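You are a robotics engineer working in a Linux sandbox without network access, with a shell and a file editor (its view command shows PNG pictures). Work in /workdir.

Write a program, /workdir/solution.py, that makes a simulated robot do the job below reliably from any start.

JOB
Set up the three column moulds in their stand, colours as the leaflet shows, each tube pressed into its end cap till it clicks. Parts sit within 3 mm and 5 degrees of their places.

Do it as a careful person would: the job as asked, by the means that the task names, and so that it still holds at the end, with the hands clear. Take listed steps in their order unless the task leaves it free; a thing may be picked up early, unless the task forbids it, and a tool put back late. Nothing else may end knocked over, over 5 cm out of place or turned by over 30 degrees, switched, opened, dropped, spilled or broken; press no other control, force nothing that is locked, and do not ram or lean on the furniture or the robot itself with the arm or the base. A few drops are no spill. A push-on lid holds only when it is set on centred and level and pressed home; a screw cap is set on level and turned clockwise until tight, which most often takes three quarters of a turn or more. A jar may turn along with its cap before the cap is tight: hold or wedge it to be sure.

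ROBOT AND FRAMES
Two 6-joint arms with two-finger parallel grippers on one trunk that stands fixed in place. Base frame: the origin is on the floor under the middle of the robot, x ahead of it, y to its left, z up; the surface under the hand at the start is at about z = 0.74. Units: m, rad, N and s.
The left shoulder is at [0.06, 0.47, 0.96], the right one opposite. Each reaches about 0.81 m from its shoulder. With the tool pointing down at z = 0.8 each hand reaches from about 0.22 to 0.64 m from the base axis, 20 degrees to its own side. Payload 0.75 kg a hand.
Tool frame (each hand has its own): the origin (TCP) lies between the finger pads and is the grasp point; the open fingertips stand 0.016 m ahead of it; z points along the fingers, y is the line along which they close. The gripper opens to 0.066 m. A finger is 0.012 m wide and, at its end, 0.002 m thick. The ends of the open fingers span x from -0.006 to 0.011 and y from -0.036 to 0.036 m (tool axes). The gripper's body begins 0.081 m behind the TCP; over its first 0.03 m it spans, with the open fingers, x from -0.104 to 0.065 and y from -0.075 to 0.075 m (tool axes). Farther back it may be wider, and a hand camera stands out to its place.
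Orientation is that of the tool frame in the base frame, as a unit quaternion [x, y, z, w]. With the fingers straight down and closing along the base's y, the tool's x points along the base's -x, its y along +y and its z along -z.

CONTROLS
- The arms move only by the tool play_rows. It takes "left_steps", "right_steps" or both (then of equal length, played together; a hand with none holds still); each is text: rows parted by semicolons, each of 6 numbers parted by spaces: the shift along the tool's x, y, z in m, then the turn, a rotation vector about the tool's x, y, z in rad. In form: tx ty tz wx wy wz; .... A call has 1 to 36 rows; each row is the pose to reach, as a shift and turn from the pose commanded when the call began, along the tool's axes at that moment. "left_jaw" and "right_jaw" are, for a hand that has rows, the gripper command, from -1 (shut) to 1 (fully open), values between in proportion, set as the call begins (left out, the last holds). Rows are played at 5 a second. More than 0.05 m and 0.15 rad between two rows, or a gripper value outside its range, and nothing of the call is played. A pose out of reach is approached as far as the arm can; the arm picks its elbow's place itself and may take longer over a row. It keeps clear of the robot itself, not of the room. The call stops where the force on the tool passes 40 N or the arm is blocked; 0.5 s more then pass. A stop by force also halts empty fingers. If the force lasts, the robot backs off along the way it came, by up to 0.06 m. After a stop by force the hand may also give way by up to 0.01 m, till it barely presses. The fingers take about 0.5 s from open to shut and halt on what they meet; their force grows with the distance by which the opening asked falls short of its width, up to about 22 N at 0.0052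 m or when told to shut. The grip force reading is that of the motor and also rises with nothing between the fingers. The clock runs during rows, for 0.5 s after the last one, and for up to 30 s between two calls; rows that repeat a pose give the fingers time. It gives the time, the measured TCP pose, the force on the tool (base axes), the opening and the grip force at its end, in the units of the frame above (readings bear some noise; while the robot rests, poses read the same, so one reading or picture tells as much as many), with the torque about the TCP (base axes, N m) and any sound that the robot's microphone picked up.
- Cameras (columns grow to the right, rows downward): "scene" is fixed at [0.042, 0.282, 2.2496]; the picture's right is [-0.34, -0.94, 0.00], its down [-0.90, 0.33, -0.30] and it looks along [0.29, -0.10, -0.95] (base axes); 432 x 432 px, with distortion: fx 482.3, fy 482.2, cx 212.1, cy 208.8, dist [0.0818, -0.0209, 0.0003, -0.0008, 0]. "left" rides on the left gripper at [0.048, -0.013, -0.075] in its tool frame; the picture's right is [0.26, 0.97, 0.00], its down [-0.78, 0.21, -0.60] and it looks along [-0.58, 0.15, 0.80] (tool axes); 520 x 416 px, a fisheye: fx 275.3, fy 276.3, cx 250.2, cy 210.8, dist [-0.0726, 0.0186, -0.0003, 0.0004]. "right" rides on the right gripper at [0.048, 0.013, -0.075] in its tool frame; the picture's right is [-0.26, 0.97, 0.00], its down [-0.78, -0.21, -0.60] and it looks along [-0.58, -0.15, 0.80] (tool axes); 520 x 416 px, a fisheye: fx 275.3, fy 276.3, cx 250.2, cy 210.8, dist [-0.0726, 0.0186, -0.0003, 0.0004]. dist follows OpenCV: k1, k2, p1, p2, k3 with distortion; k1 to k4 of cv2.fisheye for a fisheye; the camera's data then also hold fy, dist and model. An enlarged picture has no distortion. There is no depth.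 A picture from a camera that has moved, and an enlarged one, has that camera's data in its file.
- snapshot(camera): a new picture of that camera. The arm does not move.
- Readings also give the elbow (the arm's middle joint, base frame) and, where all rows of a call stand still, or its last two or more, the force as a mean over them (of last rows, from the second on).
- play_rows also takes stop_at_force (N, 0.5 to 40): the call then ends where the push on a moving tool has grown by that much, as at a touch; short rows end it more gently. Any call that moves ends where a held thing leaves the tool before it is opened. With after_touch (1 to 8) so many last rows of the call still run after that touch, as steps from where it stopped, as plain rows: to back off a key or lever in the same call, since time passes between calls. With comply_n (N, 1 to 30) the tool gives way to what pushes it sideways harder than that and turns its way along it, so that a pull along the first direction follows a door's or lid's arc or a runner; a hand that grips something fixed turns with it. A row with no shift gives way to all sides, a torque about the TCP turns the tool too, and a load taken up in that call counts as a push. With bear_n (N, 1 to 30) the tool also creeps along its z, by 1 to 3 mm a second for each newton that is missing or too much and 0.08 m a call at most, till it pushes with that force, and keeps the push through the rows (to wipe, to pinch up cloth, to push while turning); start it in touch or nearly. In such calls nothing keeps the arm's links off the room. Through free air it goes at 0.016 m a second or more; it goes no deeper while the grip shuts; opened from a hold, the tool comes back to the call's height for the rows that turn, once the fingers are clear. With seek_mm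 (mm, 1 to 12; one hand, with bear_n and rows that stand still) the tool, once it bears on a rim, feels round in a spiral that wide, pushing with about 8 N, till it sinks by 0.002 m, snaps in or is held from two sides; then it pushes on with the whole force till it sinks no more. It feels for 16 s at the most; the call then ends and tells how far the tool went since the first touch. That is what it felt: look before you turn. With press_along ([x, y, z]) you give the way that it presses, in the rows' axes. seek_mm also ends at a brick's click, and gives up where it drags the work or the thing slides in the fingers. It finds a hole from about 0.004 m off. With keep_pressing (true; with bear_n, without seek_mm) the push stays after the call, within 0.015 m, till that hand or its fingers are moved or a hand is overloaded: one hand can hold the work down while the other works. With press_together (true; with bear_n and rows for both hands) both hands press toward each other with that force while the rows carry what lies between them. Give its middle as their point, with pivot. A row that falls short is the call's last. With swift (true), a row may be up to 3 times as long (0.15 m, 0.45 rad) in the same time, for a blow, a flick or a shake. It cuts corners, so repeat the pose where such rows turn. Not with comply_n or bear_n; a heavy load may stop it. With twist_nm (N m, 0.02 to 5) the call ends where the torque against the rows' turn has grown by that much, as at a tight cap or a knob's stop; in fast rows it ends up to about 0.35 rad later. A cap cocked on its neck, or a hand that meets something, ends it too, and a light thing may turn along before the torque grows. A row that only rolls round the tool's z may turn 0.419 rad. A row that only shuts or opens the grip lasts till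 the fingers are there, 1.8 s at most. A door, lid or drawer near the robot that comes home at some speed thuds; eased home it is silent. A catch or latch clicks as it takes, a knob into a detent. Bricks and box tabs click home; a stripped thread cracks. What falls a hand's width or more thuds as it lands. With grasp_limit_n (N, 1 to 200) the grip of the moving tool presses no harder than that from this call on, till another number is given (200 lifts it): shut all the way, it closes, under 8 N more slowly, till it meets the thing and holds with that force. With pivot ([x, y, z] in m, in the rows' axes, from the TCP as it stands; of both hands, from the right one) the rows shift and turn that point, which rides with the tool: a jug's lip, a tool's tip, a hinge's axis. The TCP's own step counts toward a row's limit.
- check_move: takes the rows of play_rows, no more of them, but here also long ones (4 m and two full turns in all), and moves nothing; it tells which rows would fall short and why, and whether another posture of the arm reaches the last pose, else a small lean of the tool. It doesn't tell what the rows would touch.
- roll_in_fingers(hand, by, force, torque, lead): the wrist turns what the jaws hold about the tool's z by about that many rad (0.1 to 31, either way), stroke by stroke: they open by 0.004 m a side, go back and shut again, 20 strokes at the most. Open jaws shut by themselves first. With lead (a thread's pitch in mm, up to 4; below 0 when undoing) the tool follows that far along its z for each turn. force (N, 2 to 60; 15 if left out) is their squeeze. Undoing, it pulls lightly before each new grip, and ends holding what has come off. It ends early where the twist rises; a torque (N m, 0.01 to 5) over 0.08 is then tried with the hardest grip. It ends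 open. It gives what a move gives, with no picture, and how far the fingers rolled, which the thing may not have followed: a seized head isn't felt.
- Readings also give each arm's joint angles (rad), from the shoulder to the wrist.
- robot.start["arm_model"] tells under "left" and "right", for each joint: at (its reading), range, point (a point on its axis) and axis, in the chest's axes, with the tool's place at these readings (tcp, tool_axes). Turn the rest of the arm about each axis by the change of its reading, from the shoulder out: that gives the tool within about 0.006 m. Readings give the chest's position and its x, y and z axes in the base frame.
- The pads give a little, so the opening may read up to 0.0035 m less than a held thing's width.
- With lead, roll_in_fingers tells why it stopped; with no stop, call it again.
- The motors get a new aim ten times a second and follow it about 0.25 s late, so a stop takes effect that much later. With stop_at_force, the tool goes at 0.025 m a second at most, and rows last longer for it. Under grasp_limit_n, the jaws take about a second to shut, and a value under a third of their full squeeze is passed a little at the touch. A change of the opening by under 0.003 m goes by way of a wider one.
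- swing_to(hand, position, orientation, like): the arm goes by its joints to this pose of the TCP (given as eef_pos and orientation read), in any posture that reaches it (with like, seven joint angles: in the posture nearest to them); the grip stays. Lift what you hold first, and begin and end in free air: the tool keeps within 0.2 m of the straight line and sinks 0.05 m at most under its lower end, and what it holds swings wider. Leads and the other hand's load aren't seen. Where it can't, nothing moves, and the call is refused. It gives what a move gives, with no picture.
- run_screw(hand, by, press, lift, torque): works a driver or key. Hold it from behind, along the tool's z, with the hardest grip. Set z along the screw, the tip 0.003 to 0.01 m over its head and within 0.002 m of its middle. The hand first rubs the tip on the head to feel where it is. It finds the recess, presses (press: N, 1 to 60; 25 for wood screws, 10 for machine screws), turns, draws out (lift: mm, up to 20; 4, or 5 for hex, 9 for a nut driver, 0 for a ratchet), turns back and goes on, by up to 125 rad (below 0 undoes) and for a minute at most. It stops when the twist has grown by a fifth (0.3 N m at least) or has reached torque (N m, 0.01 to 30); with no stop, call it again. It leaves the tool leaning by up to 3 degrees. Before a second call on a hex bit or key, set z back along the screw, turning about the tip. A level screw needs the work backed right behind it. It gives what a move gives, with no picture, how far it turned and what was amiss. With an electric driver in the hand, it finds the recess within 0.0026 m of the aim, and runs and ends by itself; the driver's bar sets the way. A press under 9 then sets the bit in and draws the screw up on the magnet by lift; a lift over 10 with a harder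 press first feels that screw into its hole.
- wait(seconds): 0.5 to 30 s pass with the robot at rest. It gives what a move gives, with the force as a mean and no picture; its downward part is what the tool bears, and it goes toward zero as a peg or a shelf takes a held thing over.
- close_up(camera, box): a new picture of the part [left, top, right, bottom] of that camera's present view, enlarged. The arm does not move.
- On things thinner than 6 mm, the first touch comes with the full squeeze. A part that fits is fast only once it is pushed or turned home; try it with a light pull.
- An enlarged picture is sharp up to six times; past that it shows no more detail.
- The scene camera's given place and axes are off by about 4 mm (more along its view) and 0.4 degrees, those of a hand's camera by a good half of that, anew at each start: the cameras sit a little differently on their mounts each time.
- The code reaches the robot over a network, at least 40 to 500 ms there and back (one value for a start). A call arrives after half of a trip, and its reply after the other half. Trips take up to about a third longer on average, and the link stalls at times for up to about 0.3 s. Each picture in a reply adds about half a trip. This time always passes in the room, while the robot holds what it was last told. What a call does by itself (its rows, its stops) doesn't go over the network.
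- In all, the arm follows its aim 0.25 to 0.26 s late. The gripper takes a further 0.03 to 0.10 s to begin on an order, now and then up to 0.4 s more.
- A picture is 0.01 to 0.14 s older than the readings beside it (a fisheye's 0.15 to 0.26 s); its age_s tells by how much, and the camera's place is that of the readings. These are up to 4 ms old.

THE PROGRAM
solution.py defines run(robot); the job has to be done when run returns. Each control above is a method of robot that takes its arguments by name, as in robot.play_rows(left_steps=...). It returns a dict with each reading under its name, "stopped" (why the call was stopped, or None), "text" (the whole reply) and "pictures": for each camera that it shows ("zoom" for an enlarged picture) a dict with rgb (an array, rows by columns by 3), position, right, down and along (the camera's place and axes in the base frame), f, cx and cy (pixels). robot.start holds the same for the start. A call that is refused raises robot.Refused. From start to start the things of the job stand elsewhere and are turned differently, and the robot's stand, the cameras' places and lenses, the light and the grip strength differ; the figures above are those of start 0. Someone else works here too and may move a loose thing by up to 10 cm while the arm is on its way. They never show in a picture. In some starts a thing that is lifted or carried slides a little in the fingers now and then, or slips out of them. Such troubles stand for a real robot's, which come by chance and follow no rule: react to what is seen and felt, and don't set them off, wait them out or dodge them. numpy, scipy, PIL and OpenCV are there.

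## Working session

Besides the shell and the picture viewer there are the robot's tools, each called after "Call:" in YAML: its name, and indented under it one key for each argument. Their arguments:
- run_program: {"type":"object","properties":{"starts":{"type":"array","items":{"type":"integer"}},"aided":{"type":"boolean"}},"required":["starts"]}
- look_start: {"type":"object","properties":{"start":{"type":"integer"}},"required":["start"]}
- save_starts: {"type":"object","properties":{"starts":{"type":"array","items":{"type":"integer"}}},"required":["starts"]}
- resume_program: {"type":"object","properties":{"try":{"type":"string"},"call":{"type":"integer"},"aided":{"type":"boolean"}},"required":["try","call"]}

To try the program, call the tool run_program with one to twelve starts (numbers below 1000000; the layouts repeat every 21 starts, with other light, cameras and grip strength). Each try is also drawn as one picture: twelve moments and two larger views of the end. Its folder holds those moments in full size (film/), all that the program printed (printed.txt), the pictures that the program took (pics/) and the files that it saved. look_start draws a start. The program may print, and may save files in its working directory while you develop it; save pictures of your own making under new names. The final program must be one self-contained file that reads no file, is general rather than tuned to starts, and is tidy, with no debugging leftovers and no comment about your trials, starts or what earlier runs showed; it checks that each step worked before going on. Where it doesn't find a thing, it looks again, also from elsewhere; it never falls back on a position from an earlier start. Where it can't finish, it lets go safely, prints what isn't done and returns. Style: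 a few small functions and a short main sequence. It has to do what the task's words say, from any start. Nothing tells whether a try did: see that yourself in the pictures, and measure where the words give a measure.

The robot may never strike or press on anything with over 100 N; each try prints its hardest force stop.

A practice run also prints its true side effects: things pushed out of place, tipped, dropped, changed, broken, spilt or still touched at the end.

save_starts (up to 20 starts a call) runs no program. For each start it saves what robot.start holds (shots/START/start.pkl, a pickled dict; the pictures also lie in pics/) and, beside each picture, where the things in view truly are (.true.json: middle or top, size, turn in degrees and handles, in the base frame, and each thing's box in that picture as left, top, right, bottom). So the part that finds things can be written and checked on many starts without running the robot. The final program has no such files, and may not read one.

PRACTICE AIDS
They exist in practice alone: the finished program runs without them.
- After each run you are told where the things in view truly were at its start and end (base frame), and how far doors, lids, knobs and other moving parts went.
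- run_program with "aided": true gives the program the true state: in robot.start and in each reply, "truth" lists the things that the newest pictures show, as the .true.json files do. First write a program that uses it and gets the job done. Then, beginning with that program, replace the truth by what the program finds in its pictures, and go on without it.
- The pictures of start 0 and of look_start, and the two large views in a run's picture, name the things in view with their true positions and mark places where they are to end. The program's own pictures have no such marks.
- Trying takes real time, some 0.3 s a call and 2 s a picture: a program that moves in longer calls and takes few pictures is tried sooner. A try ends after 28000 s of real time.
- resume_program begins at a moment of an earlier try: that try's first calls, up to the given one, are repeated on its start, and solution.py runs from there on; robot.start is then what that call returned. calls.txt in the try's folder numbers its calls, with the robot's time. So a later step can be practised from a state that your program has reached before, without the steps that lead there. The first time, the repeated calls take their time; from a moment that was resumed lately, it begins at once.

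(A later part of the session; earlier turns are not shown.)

View /tmp/m.png

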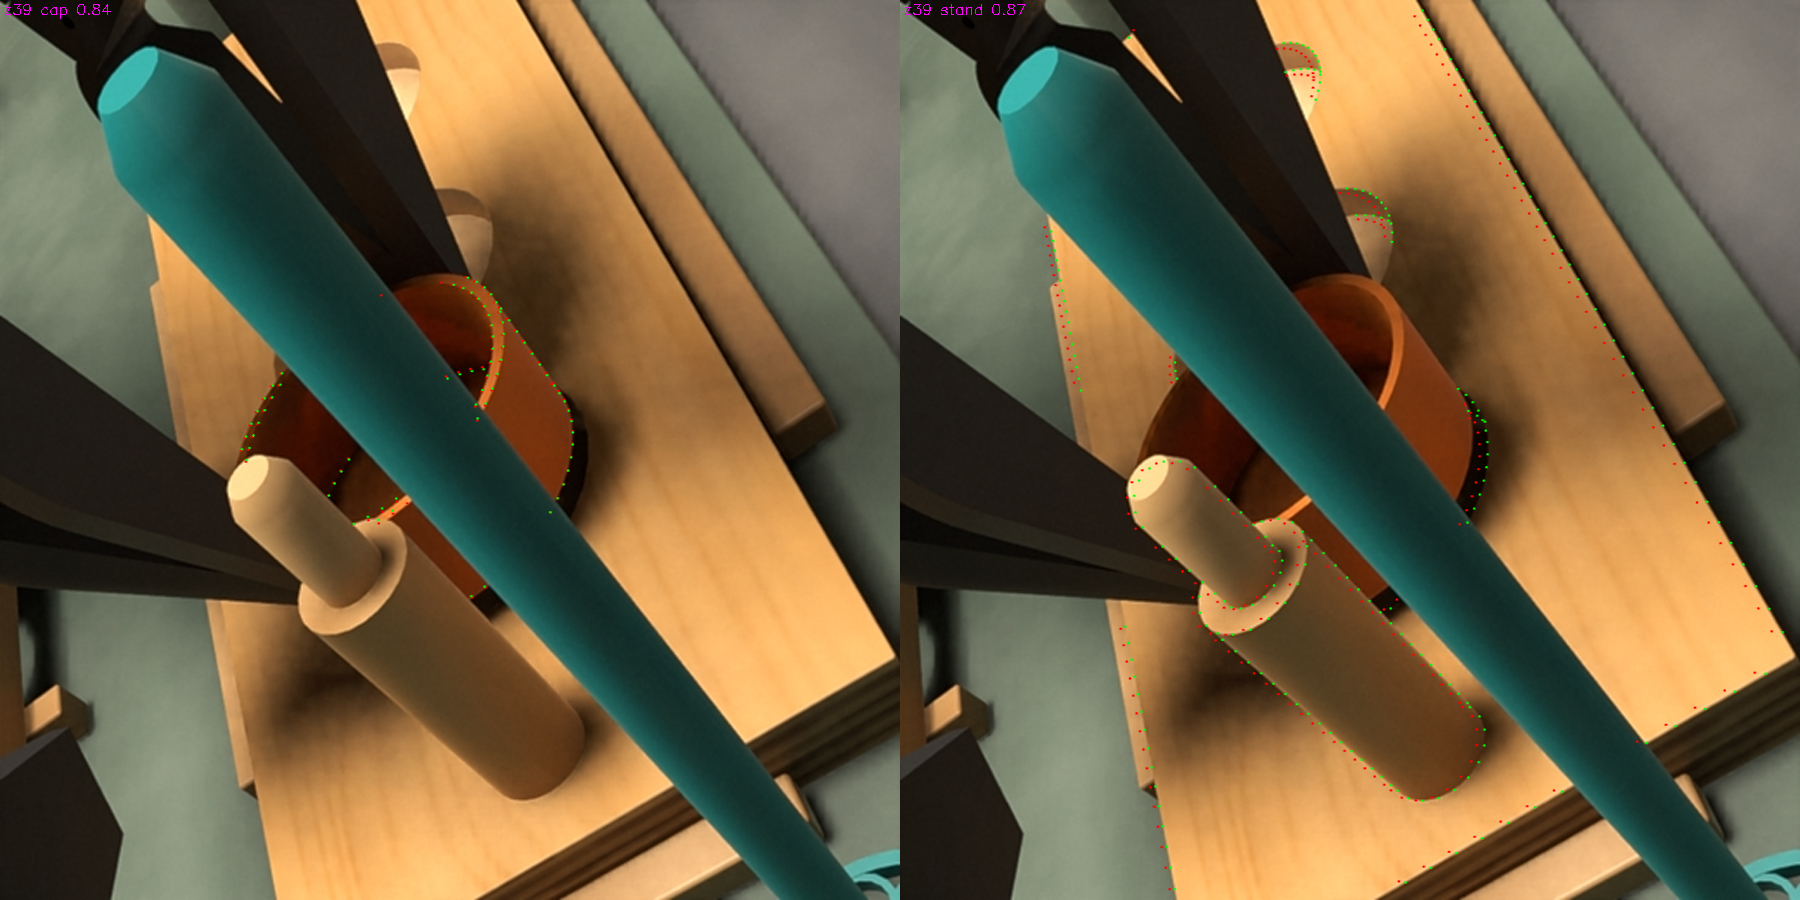

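```bash
cd /workdir && ls . src dev runs && wc -l src/*.py && cat src/a_geom.py
```

```text
.:
build.py
dev
mont.py
pics
runs
shots
show.py
solution.py
src
start0
summ.py
tr.sh

dev:
base.py
data
dims.py
e1.py
e2.py
e3.py
e4.py
fake.py
g1.py
g2.py
g3.py
g4.py
g5.py
g6.py
l1.py
l2.py
l3.py
l4.py
l5.py
l6.py
ld.py
lib.py
p1.py
sub.py
vis.py
x1.py
x2.py
x3.py
x4.py

runs:
002_start1
004_start5
005_start0
006_start19
007_start6
008_start6
009_start6
010_start1
011_start0
011_start13
011_start15
011_start3
012_start43
012_start44
012_start45
012_start46
012_start47
012_start49
012_start52
012_start55
012_start56
012_start57
012_start60
012_start61
013_start0
013_start44
013_start6

src:
a_geom.py
b_vision.py
c_arm.py
d_bench.py
e_plan.py
f_job.py
z_dev.py
  200 src/a_geom.py
  163 src/b_vision.py
  161 src/c_arm.py
  148 src/d_bench.py
  203 src/e_plan.py
  151 src/f_job.py
  101 src/z_dev.py
 1127 total
"""Sets up the three column moulds: end caps, yoke, tubes, rods and rod guides, in the leaflet's order.

Things are found by fitting the edges of their shapes to enlarged pictures. One hand carries a part while the
other hand's camera watches it into its place. Shapes are given in mm, everything else in m and rad.
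"""
from collections import namedtuple
from dataclasses import dataclass, replace
from itertools import product

import cv2
import numpy as np
from numpy.linalg import inv, norm
from scipy.spatial import cKDTree
from scipy.spatial.transform import Rotation

MM = 0.001
X, Y, Z = np.eye(3)
TABLE_Z, BOARD_Z = 0.740, 0.749

# A solid is a round (size: radius) or square (size: half sides) slab with round holes (y, radius) down to floor.
Solid = namedtuple("Solid", "z0 z1 size holes floor y domed rims", defaults=((), -1, 0, False, None))
Wire = namedtuple("Wire", "start end")
PITCH = 72
SHAPES = {
    "stand": [Solid(0, 18, (55, 155), [(k * PITCH, 29.05) for k in (-1, 0, 1)], 10.5),
              *(Solid(18, 68, 9, y=y) for y in (-135, 135)),
              *(Solid(68, 84, 5, y=y, domed=True) for y in (-135, 135))],
    "yoke": [Solid(0, 12, (34, 106), [(k * PITCH, 25.8) for k in (-1, 0, 1)]),
             *(Solid(0, 12, (16, 24.5), [(k * 135, 5.6)], y=k * 130.5) for k in (-1, 1))],
    "cap": [Solid(0, 24, 28.4, [(0, 26.4)], 2.7)],
    "tube": [Solid(0, 110, 25, [(0, 21.9)]), Solid(98, 110, 27.5)],
    "rod": [Solid(0, 4, 21, [(0, 18.55)]), Solid(4, 146, 4, domed=True)],
    "guide": [Solid(8, 21, 27.5, [(0, 18.05)], rims=[21]), Solid(0, 8, 21.3, [(0, 18.05)], rims=[0]), Solid(6, 21, 8.2, [(0, 5)])],
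    "leaflet": [Solid(-4, 0, (148.5, 210))],
    "board": [Solid(-9, 0, (150, 425))],
    "battens": [Solid(0, 16, (46, 4), y=y) for y in (-36, 36)],
    "finger": [Solid(z, z + 19, (8 + 0.37 * (5 - z), 3 + 0.2 * (5 - z)), y=2.5 + 0.2 * (5 - z)) for z in (-2, -21, -40, -59)],
    "palm": [Solid(-100, -70, (24, 77)), Solid(-140, -95, (112, 26)), Solid(-240, -95, (42, 36))],
    "fingers": [Wire((a[0], k * a[1], a[2]), (b[0], k * b[1], b[2])) for k in (-1, 1) for a, b in (
        ((-22.2, 38.7, -45), (-0.8, 33, 15.8)), ((-0.8, 33, 15.8), (9, 33.3, 16.6)), ((9, 33.3, 16.6), (16.7, 50.4, -22)))],
}
HEIGHT = {"stand": 18, "yoke": 12, "cap": 24, "tube": 110, "rod": 150, "guide": 21, "leaflet": 0, "fingers": 0}
ROUND = ("cap", "tube", "rod", "guide")


class Setback(Exception):
    """A step did not work out."""


@dataclass(eq=False)
class Thing:
    kind: str
    colour: str
    pose: np.ndarray = None
    slot: int = None

    def __str__(self):
        return f"{self.colour} {self.kind}"

    def at(self, pose):
        return replace(self, pose=pose)

    @property
    def middle(self):
        return apply(self.pose, Z * HEIGHT[self.kind] * MM / 2)


# ---------------------------------------------------------------- geometry

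def unit(v):
    return v / np.maximum(norm(v, axis=-1, keepdims=True), 1e-12)


def shift(v):
    v = np.asarray(v, float)
    pose = np.tile(np.eye(4), v.shape[:-1] + (1, 1))
    pose[..., :3, 3] = v
    return pose


def turn(axis, angle=1.0):
    v = np.multiply.outer(angle, axis)
    pose = shift(0 * v)
    pose[..., :3, :3] = Rotation.from_rotvec(v.reshape(-1, 3)).as_matrix().reshape(v.shape + (3,))
    return pose


def apply(pose, points):
    return points @ np.swapaxes(pose[..., :3, :3], -1, -2) + (pose[..., None, :3, 3] if pose.ndim > 2 else pose[:3, 3])


def motion(step, pivot):
    """The transform that shifts by step[:3] and turns by step[3:] about the pivot."""
    return shift(pivot + step[:3]) @ turn(step[3:]) @ shift(-pivot)


def difference(a, b):
    """The shift and turn that take pose b to pose a."""
    return np.r_[a[:3, 3] - b[:3, 3], Rotation.from_matrix(a[:3, :3] @ b[:3, :3].T).as_rotvec()]


def offset(a, b, spin=0):
    """Like difference, for things that look the same after half a turn about their axis or, without spin, any turn."""
    if not spin:
        return np.r_[a[:3, 3] - b[:3, 3], np.cross(b[:3, 2], a[:3, 2])]
    return min(difference(a, b), difference(a @ turn(Z, np.pi), b), key=norm)


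def tilt(pose):
    return np.arccos(np.clip(pose[2, 2], -1, 1))


def line_points(a, b, step):
    a, b = np.array(a, float), np.array(b, float)
    n = int(norm(b - a) / step)
    return np.linspace(a, b, n + 2)[1:-1], np.tile(unit(b - a), (n, 1))


def arc_points(centre, radius, u=X, v=Y, span=2 * np.pi):
    n = int(max(16, 2.2 * radius) * span / (2 * np.pi))
    t = ((np.arange(n) + 0.5) * span / n)[:, None]
    return centre + radius * (np.cos(t) * u + np.sin(t) * v), np.cos(t) * v - np.sin(t) * u


def solid_edges(s, eye):
    """Yields points and tangents along the edges and outlines of a solid, as seen from the eye."""
    if isinstance(s, Wire):
        yield line_points(s.start, s.end, 1.5)
        return
    foot, top = np.array([[0, s.y, s.z0], [0, s.y, s.z1]], float)
    for (y, radius), z in product(s.holes, s.rims or (s.z1, max(s.z0, s.floor))):
        yield arc_points((0, y, z), radius)
    if not np.isscalar(s.size):
        corners = top + np.array([[1, 1, 0], [1, -1, 0], [-1, -1, 0], [-1, 1, 0]]) * (*s.size, 0)
        yield from (line_points(corners[k - 1], corners[k], 5) for k in range(4))
        return
    sight = unit(eye - top)
    side = unit(np.cross(Z, sight))
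    near = min(1, s.size / norm((eye - top)[:2]))
    yield arc_points(foot, s.size)
    yield arc_points(top, s.size, side, np.cross(sight, side), np.pi) if s.domed else arc_points(top, s.size)
    for k in (-1, 1):
        out = s.size * (near * np.cross(side, Z) + k * np.sqrt(1 - near ** 2) * side)
        yield line_points(foot + out, top + out, 3)


def hidden(thing, points, eye, skin=0.25):
    """Which of the points the thing hides from the eye."""
    p = apply(inv(thing.pose), points) / MM
    ray = apply(inv(thing.pose), eye) / MM - p + 1e-9
    out = np.zeros(len(p), bool)
    for s in (s for s in SHAPES[thing.kind] if isinstance(s, Solid)):
        w, l = np.broadcast_to(s.size, 2) - skin
        t = (np.array([[[-w, s.y - l, s.z0 + skin]], [[w, s.y + l, s.z1 - skin]]]) - p) / ray
        enter, leave = t.min(0).max(1).clip(0), t.max(0).min(1).clip(None, 1)
        if np.isscalar(s.size):
            q, flat = p[:, :2] - (0, s.y), (ray[:, :2] ** 2).sum(1)
            mid = -(q * ray[:, :2]).sum(1) / flat
            half = np.sqrt((mid ** 2 - ((q * q).sum(1) - w * w) / flat).clip(0))
            enter, leave = np.maximum(enter, mid - half), np.minimum(leave, mid + half)
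        hit, ends = leave > enter, p + np.stack([enter, leave])[..., None] * ray
        for y, radius in s.holes:
            hit &= ~((np.hypot(ends[..., 0], ends[..., 1] - y) < radius + skin) & (ends[..., 2] > s.floor - skin)).all(0)
        out |= hit
    return out


def distance(things, points):
    """How far each point is from the nearest of the things; holes count as filled."""
    out = np.full(points.shape[:-1], 1000.0)
    for thing in things:
        x, y, z = np.moveaxis(apply(inv(thing.pose), points) / MM, -1, 0)
        for s in SHAPES[thing.kind]:
            beside = np.hypot(x, y - s.y) - s.size if np.isscalar(s.size) else np.maximum(abs(x) - s.size[0], abs(y - s.y) - s.size[1])
            over = np.maximum(s.z0 - z, z - s.z1 - (s.size if s.domed else 0))
            out = np.minimum(out, np.maximum(np.maximum(beside, over), 0.707 * (beside + over)))
    return out * MM


def block(xs, ys, zs, step=14):
    """Points on the faces of a box."""
    axes = [np.linspace(a, b, int(np.ceil((b - a) / step)) + 1) for a, b in (xs, ys, zs)]
    return np.array([p for p in product(*axes) if any(v in limits for v, limits in zip(p, (xs, ys, zs)))])


def surface(thing):
    """Points spread over the thing."""
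    points = []
    for s in SHAPES[thing.kind]:
        if np.isscalar(s.size):
            points += [arc_points((0, s.y, z), s.size)[0][::4] for z in np.linspace(s.z0, s.z1, (s.z1 - s.z0) // 15 + 2)]
        else:
            points.append(block((-s.size[0], s.size[0]), (s.y - s.size[1], s.y + s.size[1]), (s.z0, s.z1), 24))
    return apply(thing.pose, np.vstack(points) * MM)


def extent(kind):
    """The radius of the ball that a thing fills."""
    thing = Thing(kind, "", np.eye(4))
    return norm(surface(thing) - thing.middle, axis=1).max()
```

```bash
cd /workdir && cat src/b_vision.py
```

```text
# ---------------------------------------------------------------- pictures

# Hue in degrees (from, to), least saturation, and the saturation up to which a glaring pixel counts anyway.
COLOURS = {"orange": (5, 35, 0.35, 0), "yellow": (40, 72, 0.35, 0.35), "teal": (165, 205, 0.3, 0),
           "purple": (245, 310, 0.17, 0), "wooden": (22, 62, 0.25, 0.25), "white": (0, 0, 1, 0.25)}
Fit = namedtuple("Fit", "pose share count")


class View:
    """A picture with the pose of its camera."""

    def __init__(self, picture, pose=None):
        self.lens, self.rgb, self.pose = picture, picture["rgb"], pose
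        self.tones = 16 * np.sqrt(self.rgb.astype(np.float32))
        self.size = np.array(self.rgb.shape[1::-1])
        if pose is None:
            axes = np.c_[picture["right"], picture["down"], picture["along"]]
            self.pose = shift(picture["position"]) @ turn(Rotation.from_matrix(axes).as_rotvec())

    @property
    def eye(self):
        return self.pose[:3, 3]

    def project(self, points):
        lens, p = self.lens, (points - self.eye) @ self.pose[:3, :3]
        r = np.arctan2(norm(p[..., :2], axis=-1), p[..., 2])
        if lens.get("model") != "fisheye":
            r = np.tan(r.clip(0, 1.5))
        k = lens.get("dist", (0, 0))
        r = r * (1 + k[0] * r ** 2 + k[1] * r ** 4)
        return unit(p[..., :2]) * r[..., None] * (lens["f"], lens.get("fy", lens["f"])) + (lens["cx"], lens["cy"])

    def slopes(self, points):
        """How the points' pixels change with their places."""
        return np.stack([(self.project(points + 1e-5 * e) - self.project(points)) / 1e-5 for e in (X, Y, Z)], -1)

    def on_level(self, pixels, z):
        """Where the pixels of an enlarged picture meet the level z."""
        flat = (np.asarray(pixels, float) - (self.lens["cx"], self.lens["cy"])) / self.lens["f"]
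        rays = flat @ self.pose[:3, :2].T + self.pose[:3, 2]
        return self.eye + rays * (z - self.eye[2]) / rays[..., 2:]

    def mask(self, colour):
        rgb = self.rgb.astype(np.float32) + 1
        dull = rgb[rgb.min(2) > 0.72 * rgb.max(2)]
        cast = np.median(dull / dull.mean(1, keepdims=True), axis=0) ** 0.7 if len(dull) else 1
        hue, sat, value = cv2.split(cv2.cvtColor(rgb / cast, cv2.COLOR_RGB2HSV))
        low, high, vivid, pale = COLOURS[colour]
        glaring = self.rgb.max(2) > 1.25 * cv2.medianBlur(self.rgb.max(2), 255)
        return np.uint8((hue > low) & (hue < high) & (sat > vivid) & (value > 25) | glaring & (sat < pale))

    def outline(self, things, screens=()):
        """The visible edge points of the things, their pixels and the edges' normals in the picture."""
        points, ahead = [], []
        for thing in things:
            eye = apply(inv(thing.pose), self.eye) / MM
            p, d = map(np.vstack, zip(*(edge for s in SHAPES[thing.kind] for edge in solid_edges(s, eye))))
            points.append(apply(thing.pose, p * MM))
            ahead.append(apply(thing.pose, (p + 0.1 * d) * MM))
        points, ahead = np.vstack(points), np.vstack(ahead)
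        pixels = self.project(points)
        keep = ((pixels > 4) & (pixels < self.size - 5)).all(1)
        for thing in (*things, *screens):
            keep[keep] = ~hidden(thing, points[keep], self.eye)
        return points[keep], pixels[keep], unit(self.project(ahead[keep]) - pixels[keep])[:, ::-1] * (-1, 1)

    def edges(self, pixels, normals, reach):
        """How far along each normal the likeliest edge lies, and its weight (0 where there is none)."""
        steps = np.arange(-np.ceil(reach) - 2, np.ceil(reach) + 2.1, 0.5)
        grid, along = pixels[:, None] + steps[:, None] * normals[:, None], normals[:, None, ::-1] * (1, -1)
        a, b, c = (cv2.remap(self.tones, np.float32(grid + k * along), None, cv2.INTER_CUBIC, borderMode=cv2.BORDER_REPLICATE)
                   for k in (-1.5, 0, 1.5))
        profile, steps = (a + b + c) / 3, steps[3:-3]
        slope = norm(profile[:, 4:] - profile[:, :-4], axis=2)
        left, mid, right = slope[:, :-2], slope[:, 1:-1], slope[:, 2:]
        peak = (mid >= left) & (mid > right) & (mid > 7) & (norm(a - c, axis=2)[:, 3:-3] < 0.68 * mid)
        weight = peak * mid / (mid + 20)
        gap = peak * (steps + 0.25 * (left - right) / np.minimum(left + right - 2 * mid, -1e-6))
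        best = np.arange(len(pixels)), (weight * np.exp(-0.5 * (steps / (0.6 * reach)) ** 2)).argmax(1)
        return gap[best], weight[best]


def refine(view, things, slack, screens=(), expected=None, reaches=(8, 8, 5, 5, 3, 3, 2, 1.5)):
    """Moves the things as one till their edges meet the picture's; the first may stray by about slack from expected."""
    first, moved = things[0], np.eye(4)
    expected = first.pose if expected is None else expected
    for reach in reaches:
        pose = moved @ first.pose
        points, pixels, normals = view.outline([t.at(moved @ t.pose) for t in things], screens)
        if len(points) < 12:
            return Fit(first.pose, 0, 0)
        gap, weight = view.edges(pixels, normals, reach)
        good = (weight > 0) & (abs(gap) < 0.9)
        weight = weight / (1 + (gap / (0.35 * reach)) ** 2)
        pull = np.einsum("ni,nij->nj", normals, view.slopes(points))
        jacobian = np.c_[pull, np.cross(points - pose[:3, 3], pull)]
        prior = np.diag(1 / np.square(slack))
        spin = np.r_[0, 0, 0, pose[:3, 2]] * 1000 * (first.kind in ROUND)
        step = np.linalg.solve(prior + np.outer(spin, spin) + jacobian.T * weight @ jacobian,
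                               prior @ difference(expected, pose) + jacobian.T * weight @ gap)
        moved = motion(step, pose[:3, 3]) @ moved
    return Fit(moved @ first.pose, good.mean(), good.sum() - 0.5 * (~good).sum())


def match(view, thing, poses, spread, screens=(), mask=None, grain=0.0012):
    """Slides the thing's outline at each pose over the picture, by up to spread; gives (score, pose), best first."""
    if not poses:
        return []
    zoom = view.lens["f"] / ((thing.at(poses[0]).middle - view.eye) @ view.pose[:3, 2])
    scale = min(1, 1 / (abs(zoom) * grain))
    small = cv2.GaussianBlur(cv2.resize(view.tones, None, fx=scale, fy=scale, interpolation=cv2.INTER_AREA), (0, 0), 0.6)
    gx, gy = cv2.Sobel(small, -1, 1, 0) / 4, cv2.Sobel(small, -1, 0, 1) / 4
    field = np.dstack([(gx * gx - gy * gy).sum(2), (2 * gx * gy).sum(2)]) / ((gx * gx + gy * gy).sum(2, keepdims=True) + 400)
    if mask is not None:
        field *= cv2.dilate(cv2.resize(mask, field.shape[1::-1]), np.ones((3, 3)))[..., None]
    r = int(spread * abs(zoom) * scale) + 1
    field, found = np.pad(field, ((r, r + 2), (r, r + 2), (0, 0))), []
    for pose in poses:
        points, pixels, n = view.outline([thing.at(pose)], screens)
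        if len(points) < 12:
            found.append((0, pose))
            continue
        cells = ((pixels + 0.5) * scale).astype(int)
        (u, v), (w, h) = cells.min(0), np.ptp(cells, axis=0) + 1
        template = np.zeros((h, w, 2), np.float32)
        np.add.at(template, (cells[:, 1] - v, cells[:, 0] - u), np.c_[n[:, 0] ** 2 - n[:, 1] ** 2, 2 * n[:, 0] * n[:, 1]])
        _, score, _, at = cv2.minMaxLoc(cv2.matchTemplate(field[v:v + h + 2 * r, u:u + w + 2 * r], template, cv2.TM_CCORR))
        gap = np.linalg.pinv(view.slopes(points.mean(0))) @ (np.array(at) - r) / scale
        found.append((score / (len(points) + 20), shift(gap) @ pose))
    return sorted(found, key=lambda f: -f[0])


def locate(view, thing, slack, spread, screens=(), variants=(np.zeros(6),), tries=3):
    """The best fit of the thing within spread of its pose; variants are other shifts and turns to start from."""
    starts = match(view, thing, [motion(v, thing.middle) @ thing.pose for v in variants], spread, screens)[:tries]
    fits = [refine(view, [thing.at(pose)], slack, screens, thing.pose) for pose in (thing.pose, *(p for _, p in starts))]
    best = max(fits, key=lambda fit: fit.count)
    DEV.fit(view, thing, best, screens)  #DEV
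    return best


def loose(metres, radians, height=None):
    return np.array([metres, metres, height or metres, radians, radians, radians])


def depths_and_rolls(view, thing, depth, roll):
    sight = thing.middle - view.eye
    return [np.r_[sight * d, unit(sight) * a] for d in np.arange(-depth, depth + 0.001, 0.03) for a in np.arange(-roll, roll + 0.001, 0.02)]


def leans(*angles):
    return [np.zeros(6)] + [np.r_[0, 0, 0, a * np.cos(t), a * np.sin(t), 0] for a in angles for t in np.arange(8) * np.pi / 4]


def close_up(robot, camera, pose, centre, radius):
    """An enlarged view of the ball round the centre, from the camera at that pose."""
    whole = View(robot.start["pictures"][camera], pose)
    half = max(whole.size[0] / 12, whole.lens["f"] * np.arctan2(radius, norm(centre - whole.eye)))
    middle = whole.project(centre).clip(30, whole.size - 30)
    box = np.r_[(middle - half).clip(0), np.minimum(middle + half, whole.size)].astype(int)
    return View(robot.close_up(camera=camera, box=box.tolist())["pictures"]["zoom"], pose)
```

```bash
cd /workdir && cat src/c_arm.py src/d_bench.py
```

```text
# ---------------------------------------------------------------- arms

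UPPER_ARM, ELBOW_CRANK, FOREARM, HAND = 0.3059, 0.1974, 0.3, 0.1997
OPEN = 0.066
PARKED = np.array([1.45, -0.45, 1.9, 0, 1.55, 0])
CAMERA_AXES = np.array([[0.256, 0.9666, 0], [-0.7757, 0.2054, -0.5967], [-0.5768, 0.153, 0.8025]]).T


FINGER = np.array([(x, y, 16 - back) for back in (0, 8, 16, 26, 36, 48, 61, 74)
                   for x in np.linspace(max(-1 - 0.37 * back, -25), min(9 + 0.35 * back, 31), 2 + back // 18)
                   for y in (0.094 * back, min(2.5 + 0.44 * back, 27))]) * MM
HOUSING = np.vstack([block((-20, 25), (-77, 77), (-100, -70)), block((38, 66), (-27, 27), (-94, -70)),
                     block((-112, -88), (-25, 25), (-125, -100)), block((-88, -40), (-25, 25), (-142, -112)),
                     block((-42, 30), (-36, 36), (-235, -100), 24)]) * MM


def hand_points(opening):
    finger = FINGER + Y * opening / 2
    return np.vstack([finger, finger * (1, -1, 1), HOUSING])


class Arm:
    """One arm. Joint angles are as the motors read them; poses are true ones, by what its camera has taught."""

    def __init__(self, robot, name):
        self.robot, self.name, self.side = robot, name, 1 if name == "left" else -1
        self.shoulder = np.add(robot.start["arm_model"][name]["point"][1], robot.start["chest position"])
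        self.parked = PARKED * (self.side, 1, 1, 1, 1, 1)
        mirror = np.diag([1, self.side, 1])
        axes = mirror @ CAMERA_AXES * (self.side, 1, 1)
        self.mount = shift(mirror @ (0.048, -0.013, -0.075)) @ turn(Rotation.from_matrix(axes).as_rotvec())
        self.sightings, self.flaws = [], np.zeros(len(FLAW_SIZES))
        self.friction, self.bias = np.array([4, 20, 12, 7, 7, 10]) / 1000, np.zeros(6)
        self.opening, self.held, self.grip, self.sounds = OPEN, None, None, ""
        self.read(robot.start)
        self.command = self.q

    def links(self, q):
        """The poses of elbow and tool for ideal joints."""
        q = np.moveaxis(q, -1, 0)
        elbow = shift(self.shoulder) @ turn(Z, q[0]) @ turn(Y, q[1] + ELBOW_CRANK) @ shift(Z * UPPER_ARM) @ turn(Y, q[2] - ELBOW_CRANK)
        return elbow, elbow @ shift(Z * FOREARM) @ turn(Z, q[3]) @ turn(Y, q[4]) @ turn(Z, q[5]) @ shift(Z * HAND)

    def tool(self, q=None, flaws=None):
        q, flaws = self.q if q is None else q, self.flaws if flaws is None else flaws
        return shift(flaws[6:9]) @ self.links(q + flaws[:6])[1] @ motion(flaws[9:], 0 * Z)

    def jacobian(self, q, point=np.eye(4)):
        return np.stack([difference(self.tool(q + 1e-5 * e) @ point, self.tool(q) @ point) / 1e-5 for e in np.eye(6)], 1)

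    def solve(self, poses):
        """The joint angles for tool poses; NaN where the arm does not get there."""
        poses = shift(-self.flaws[6:9]) @ poses @ inv(motion(self.flaws[9:], 0 * Z))
        x, y, z = np.moveaxis(poses[..., :3, 3] - HAND * poses[..., :3, 2] - self.shoulder, -1, 0)
        bend = np.arccos(np.clip((x * x + y * y + z * z - UPPER_ARM ** 2 - FOREARM ** 2) / (2 * UPPER_ARM * FOREARM), -1, 1))
        waist = np.arctan2(y, x)
        lift = np.arctan2(np.hypot(x, y), z) - np.arctan2(FOREARM * np.sin(bend), UPPER_ARM + FOREARM * np.cos(bend))
        m = turn(Y, -lift - bend) @ turn(Z, -waist) @ poses
        twist, pitch, roll = np.arctan2(m[..., 1, 2], m[..., 0, 2]), np.arccos(m[..., 2, 2].clip(-1, 1)), np.arctan2(m[..., 2, 1], -m[..., 2, 0])
        fine = ((bend > 0.2) & (bend < 2.5) & (np.hypot(x, y) > 0.19) & (lift < 1.39) & (abs(twist) < 2.9) & (abs(roll) < 3)
                & (pitch > 0.15) & (pitch < np.where(abs(roll) < 1.8, 2, 1.65)))
        q = np.stack([waist, lift - ELBOW_CRANK, bend + ELBOW_CRANK, twist, pitch, roll], -1) - self.flaws[:6]
        return np.where(fine[..., None], q, np.nan)

    def learn(self, camera_pose):
        """Fits the arm's flaws to all the places where its camera was seen to be."""
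        self.sightings.append((self.q, camera_pose @ inv(self.mount)))
        DEV.note("sight", self.name, self.q, camera_pose @ inv(self.mount))  #DEV

        def misses(flaws):
            return np.concatenate([difference(self.tool(q, flaws), seen) / loose(0.001, 0.004) for q, seen in self.sightings] + [flaws / FLAW_SIZES])
        now = misses(self.flaws)
        slopes = np.stack([(misses(self.flaws + 1e-5 * e) - now) / 1e-5 for e in np.eye(len(self.flaws))], 1)
        self.flaws = self.flaws - np.linalg.lstsq(slopes, now, rcond=None)[0]

    def body(self, q, opening=None):
        """Points on hand and forearm, for one or many postures."""
        elbow = shift(self.flaws[6:9]) @ self.links(q + self.flaws[:6])[0]
        return np.concatenate([apply(self.tool(q), hand_points(opening or self.opening)), apply(elbow, SLEEVE)], -2)

    def screens(self):
        """The hand as things that hide others."""
        fingers = self.tool() @ shift(X * 0.003) @ turn(Z, np.array([0, np.pi])) @ shift(Y * self.width / 2)
        return [Thing("palm", "black", self.tool()), *(Thing("finger", "black", pose) for pose in fingers)]

    def look(self, centre, radius):
        return close_up(self.robot, self.name, self.tool() @ self.mount, centre, radius)

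    def read(self, reply):
        q = np.delete(reply[self.name + "_joint angles"], 2) * (-self.side, 1, 1, -self.side, 1, -self.side)
        miss = reply[self.name + "_eef_pos"] - self.links(q)[1][:3, 3]
        slopes = self.jacobian(q)[:3]
        self.q = q + slopes.T @ np.linalg.solve(slopes @ slopes.T + 0.02 * np.eye(3), miss)
        self.width, self.force = reply[self.name + "_gripper_width"], np.array(reply[self.name + "_wrist_force"])
        self.sounds += reply["text"]

    def play(self, commands, **options):
        """Sends joint commands as rows, split where they would be too long."""
        rows = [self.command]
        for q in commands:
            step = difference(self.links(q)[1], self.links(rows[-1])[1])
            rows += list(np.linspace(rows[-1], q, int(max(norm(step[:3]) / 0.047, norm(step[3:]) / 0.145)) + 2)[1:])
        for k in range(1, len(rows), 36):
            steps = inv(self.links(self.command)[1]) @ self.links(np.array(rows[k:k + 36]))[1]
            text = ";".join(" ".join(f"{v:.6f}" for v in difference(step, np.eye(4))) for step in steps)
            reply = self.robot.play_rows(**{self.name + "_steps": text}, **options)
            self.read(reply)
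            self.command = rows[k:k + 36][-1]
            if reply["stopped"]:
                self.command, self.bias = self.q, 0 * self.bias
                raise Setback(f"the {self.name} arm was stopped: {reply['stopped']}")

    def follow(self, path, free=True, **options):
        """Goes through the postures, each joint led by its friction, and learns that friction if the way is free."""
        path = np.vstack([self.q, path])
        lead, commands = np.zeros(6), []
        for before, q in zip(path, path[1:]):
            lead = np.where(abs(q - before) > 0.0004, np.sign(q - before), lead)
            commands.append(q + self.bias + lead * self.friction)
        self.play(commands + commands[-1:] * 2 + [path[-1] + self.bias], **options)
        miss = (path[-1] - self.q).clip(-0.03, 0.03)
        DEV.note("follow", self.name, path[-1], path[-1] - path[0], miss, self.bias, self.friction, difference(self.tool(), self.tool(path[-1])), free)  #DEV
        if free:
            self.bias = self.bias + 0.55 * miss
        if free and abs(path[-1] - path[0]).max() < 0.15:
            self.friction = (self.friction + 0.25 * lead * miss).clip(0.001, 0.05)

    def towards(self, pose, point=np.eye(4), spin=1.0, q=None):
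        """The nearest posture that brings a point of the tool to the pose; spin weighs its turn about the vertical."""
        q = self.q if q is None else q
        weight = np.array([1, 1, 1, 0.1, 0.1, 0.1 * spin])
        for _ in range(4):
            slopes, miss = self.jacobian(q, point) * weight[:, None], weight * offset(pose, self.tool(q) @ point, spin)
            q = q + np.linalg.solve(slopes.T @ slopes + 2e-4 * np.eye(6), slopes.T @ miss)
        return q

    def slide(self, pose, point=np.eye(4), spin=1.0, pace=0.012, **options):
        """Moves a point of the tool straight to the pose."""
        begin, path = self.tool() @ point, [self.q]
        step = offset(pose, begin, spin)
        for part in np.linspace(0, 1, int(max(norm(step[:3]) / pace, norm(step[3:5]) / 0.06)) + 2)[1:]:
            path.append(self.towards(motion(step * part, begin[:3, 3]) @ begin, point, spin, path[-1]))
        self.follow(path[1:], **options)

    def settle(self, pose, point=np.eye(4), spin=1.0, within=0.001, tries=6):
        """Moves a point of the tool to the pose, again and again till the readings agree."""
        for _ in range(tries):
            miss = offset(pose, self.tool() @ point, spin)
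            if norm(miss * (1, 1, 0.35, 0.03, 0.03, 0.03 * spin)) < within:
                return
            self.slide(pose, point, spin)

    def jaws(self, opening, **options):
        self.opening = opening or self.opening
        self.play([self.command] * 3, **{self.name + "_jaw": float(np.clip(2 * opening / OPEN - 1, -1, 1))}, **options)


SLEEVE = block((-24, 24), (-28, 28), (0, 290), 48) * MM
FLAW_SIZES = np.r_[0.015, 0.015, 0.02, 0.05, 0.05, 0.05, loose(0.01, 0.003, 0.004), 0.02, 0.02, 0.02]


# ---------------------------------------------------------------- the bench as the scene camera shows it

PAINTS = ("purple", "teal", "yellow")
BOARD_FROM_STAND = shift((-0.07, 0, 0))
BENCH_MIDDLE, BENCH_SPAN = np.array([0.52, 0.05, TABLE_Z]), (0.42, 0.7)
LEAFLET_LEAN = 1.03
SEAT = {"cap": 10.5, "yoke": 68, "tube": 13.2, "rod": 13.2, "guide": 115.2}  # mm over the stand's foot
LYING = {"cap": np.pi / 2, "guide": np.pi / 2, "tube": 1.545, "rod": 1.69}  # tilt of a part on its side


class Bench:
    """What stands where."""

    def __init__(self, robot):
        self.robot, self.camera = robot, View(robot.start["pictures"]["scene"]).pose
        self.arms = [Arm(robot, "left"), Arm(robot, "right")]
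        self.stand, self.board, self.leaflet = Thing("stand", "wooden"), Thing("board", "green"), Thing("leaflet", "white")
        self.parts = [Thing("yoke", "wooden"), *(Thing(*name) for name in [("cap", "orange"), ("tube", "white")] * 3),
                      *(Thing(kind, colour) for kind in ("guide", "rod") for colour in PAINTS)]

    def things(self, *without):
        held = [arm.held for arm in self.arms]
        return [t for t in (self.stand, self.board, self.leaflet, *self.parts) if t.pose is not None and t not in (*without, *held)]

    def other(self, arm):
        return self.arms[arm is self.arms[0]]

    def look(self, centre, radius):
        return close_up(self.robot, "scene", self.camera, np.asarray(centre, float), radius)

    def seat(self, kind, slot):
        """Where a part belongs; slots count from the left."""
        return self.stand.pose @ shift(np.array([0, (1 - slot) * PITCH, SEAT[kind]]) * MM)

    def rested(self, thing, way=Z):
        """The thing's pose, moved along the way onto whatever is under it."""
        points = surface(thing)
        floor = np.full(len(points), {"stand": BOARD_Z, "yoke": BOARD_Z + 0.01, "leaflet": BOARD_Z}.get(thing.kind, TABLE_Z))
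        for fixture in (self.board, self.stand) if thing.kind in SEAT else ():
            plate = SHAPES[fixture.kind][0]
            over = (abs(apply(inv(fixture.pose), points)[:, :2]) / MM + 5 < plate.size).all(1)
            floor[over] = floor[over].clip(BOARD_Z + plate.z1 * MM)
        return shift(way / way[2] * (floor - points[:, 2]).max()) @ thing.pose


def attitudes(kind, upset):
    """The ways in which a thing may stand, or lie when upset."""
    if kind == "leaflet":
        return turn(Z, np.arange(-0.5, 0.51, 0.03)) @ turn(Y, -LEAFLET_LEAN)
    if kind not in ROUND:
        return turn(Z, np.arange(-1.56, 1.6, 0.03) if upset else np.arange(-0.21, 0.22, 0.03))
    return [turn(Y, np.pi), *turn(Z, np.arange(48) * np.pi / 24) @ turn(Y, LYING[kind])] if upset else [np.eye(4)]


def candidates(bench, view, thing, upset):
    """Scored poses at which the thing's outline and colour show in a wide view, outside the known things."""
    mask, step = view.mask(thing.colour), 0.08 if thing.kind in ROUND else 0.2
    pixels = np.argwhere(mask)[:, ::-1]
    for known in bench.things(bench.board, *[bench.stand] * upset):
        covered = hidden(known, view.on_level(pixels, TABLE_Z), view.eye, -3)
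        mask[tuple(pixels[covered].T[::-1])], pixels = 0, pixels[~covered]
    level = BOARD_Z + (0.015 if upset else HEIGHT[thing.kind] * MM / 2)
    cells, counts = np.unique(np.round(view.on_level(pixels, level)[:, :2] / step) * step, axis=0, return_counts=True)
    cells = cells[(counts > 25) & (abs(cells - BENCH_MIDDLE[:2]) < BENCH_SPAN).all(1)]
    scored = [(0, shift((*cell, level) - thing.at(a).middle) @ a) for cell in cells for a in attitudes(thing.kind, upset)]
    for spread, grain in ((0.6 * step, 0.003), (0.015, 0.0015)):
        scored = match(view, thing, [pose for _, pose in scored], spread, mask=mask, grain=grain)[:30]
        scored = [(score, bench.rested(thing.at(pose), pose[:3, 3] - view.eye)) for score, pose in scored]
    return scored


def inspect(bench, thing, spot, upset):
    """Fits the thing in a close view of the spot; the fit counts only as far as the thing's colour fills it."""
    def rest(pose):
        return bench.rested(thing.at(pose), spot - view.eye)

    def fitted(pose, sway):
        for reaches in ((8, 8, 5, 5, 3), (3, 2, 1.5)):
            pose, *_ = fit = refine(view, [thing.at(pose)], (0.03, 0.03, 0.0002, sway, sway, 0.2), screens, rest(pose), reaches)
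        return fit

    view = bench.look(spot, 0.03 + 1.2 * extent(thing.kind))
    mask, screens = view.mask(thing.colour), [t for t in bench.things() if t.kind in ROUND]
    poses = [shift(spot - thing.at(a).middle) @ a for a in attitudes(thing.kind, upset)]
    for spread, keep in ((0.5 * extent(thing.kind), 12), (0.012, 8)):
        poses = [rest(pose) for _, pose in match(view, thing, poses, spread, screens, mask, 0.002)[:keep]]
    best = max((fitted(pose, 0.03 if upset or thing.kind not in SEAT else 0.002) for pose in poses), key=lambda fit: fit.count)
    if thing.kind in ("cap", "guide", "yoke") and tilt(best.pose) < 0.1:
        leaning = max((fitted(motion(v, thing.at(best.pose).middle) @ best.pose, 0.2) for v in leans(0.27)), key=lambda fit: fit.count)
        best = leaning if leaning.share > best.share + 0.12 else best
    ground = view.on_level(np.indices(mask.shape)[::-1, ::3, ::3].reshape(2, -1).T, TABLE_Z)
    inside, around = (hidden(thing.at(best.pose), ground, view.eye, skin) for skin in (0, -8))
    filled = np.subtract(*(mask[::3, ::3].ravel()[area].sum() / (area.sum() + 1) for area in (inside, around & ~inside)))
    best = best._replace(share=best.share * min(1, filled / (0.6 if upset else 0.04 if thing.colour == "white" else 0.3)))
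    DEV.fit(view, thing.at(poses[0]), best, screens)  #DEV
    DEV.say("inspect", thing, best, "filled %.2f" % filled)  #DEV
    return best


def search(bench, thing, views, upset):
    """Gives the thing a pose if the wide views show it."""
    scored = [s for view in views for s in candidates(bench, View(view.lens, bench.camera), thing, upset)]
    best, taken, tried = Fit(None, 0.52, 0), [t.middle for t in bench.things() if t.kind in ROUND], []
    for _, pose in sorted(scored, key=lambda s: -s[0]):
        spot = thing.at(pose).middle
        if best.share < 0.7 and len(tried) < 4 and all(norm(spot - other) > 0.03 for other in tried + taken):
            tried.append(spot)
            best = max(best, inspect(bench, thing, spot, upset), key=lambda fit: fit.share)
    thing.pose = best.pose


def level_camera(bench):
    """The stand is level on its board, which tells how the scene camera is off."""
    view = bench.look(bench.stand.middle, 0.19)
    seen = locate(view, bench.stand, loose(0.03, 0.1), 0.01).pose
    bench.stand.pose = shift((*seen[:2, 3], BOARD_Z)) @ turn(Z, np.arctan2(-seen[0, 1], seen[1, 1]))
    bench.camera, bench.board.pose = bench.stand.pose @ inv(seen) @ bench.camera, bench.stand.pose @ BOARD_FROM_STAND


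def survey(bench):
    """Finds every thing that has no pose, with the arms drawn aside; looks again with them elsewhere."""
    for waist in (1.45, 2.0, 0.9):
        missing = [t for t in (bench.stand, bench.leaflet, *bench.parts) if t.pose is None]
        if not missing:
            return
        for arm in bench.arms:
            travel(bench, arm, np.r_[arm.side * waist, PARKED[1:]])
        views = [bench.look(BENCH_MIDDLE + (x, y, 0), 0.32) for x in (-0.16, 0.16) for y in (-0.43, 0, 0.43)]
        for upset, thing in product((False, True), missing):
            if thing.pose is None and (thing is bench.stand or bench.stand.pose is not None):
                search(bench, thing, views, upset)
            if bench.board.pose is None and bench.stand.pose is not None:
                level_camera(bench)


def read_leaflet(bench):
    """The colours of the moulds from left to right, as the leaflet's view from above shows them."""
    moulds = apply(bench.leaflet.pose, np.array([block((-97, -77), (y - 10, y + 10), (0, 0), 1) for y in (-130, -151, -172)]) * MM)
    view = bench.look(moulds.mean((0, 1)), 0.09)
    r, g, b = cv2.split(np.log(cv2.remap(cv2.blur(view.rgb, (3, 3)), np.float32(view.project(moulds)), None, cv2.INTER_LINEAR) + 5.0))
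    signs = {"purple": b - g + 0.5 * (r - g), "teal": g - r, "yellow": np.minimum(r, g) - b}
    order = {np.percentile(sign, 88, axis=1).argmax(): colour for colour, sign in signs.items()}
    DEV.say("leaflet", {c: np.percentile(s, 88, axis=1).round(2).tolist() for c, s in signs.items()})  #DEV
    if len(order) < 3:
        raise Setback("the leaflet's colours can't be read")
    return [order[slot] for slot in range(3)]
```

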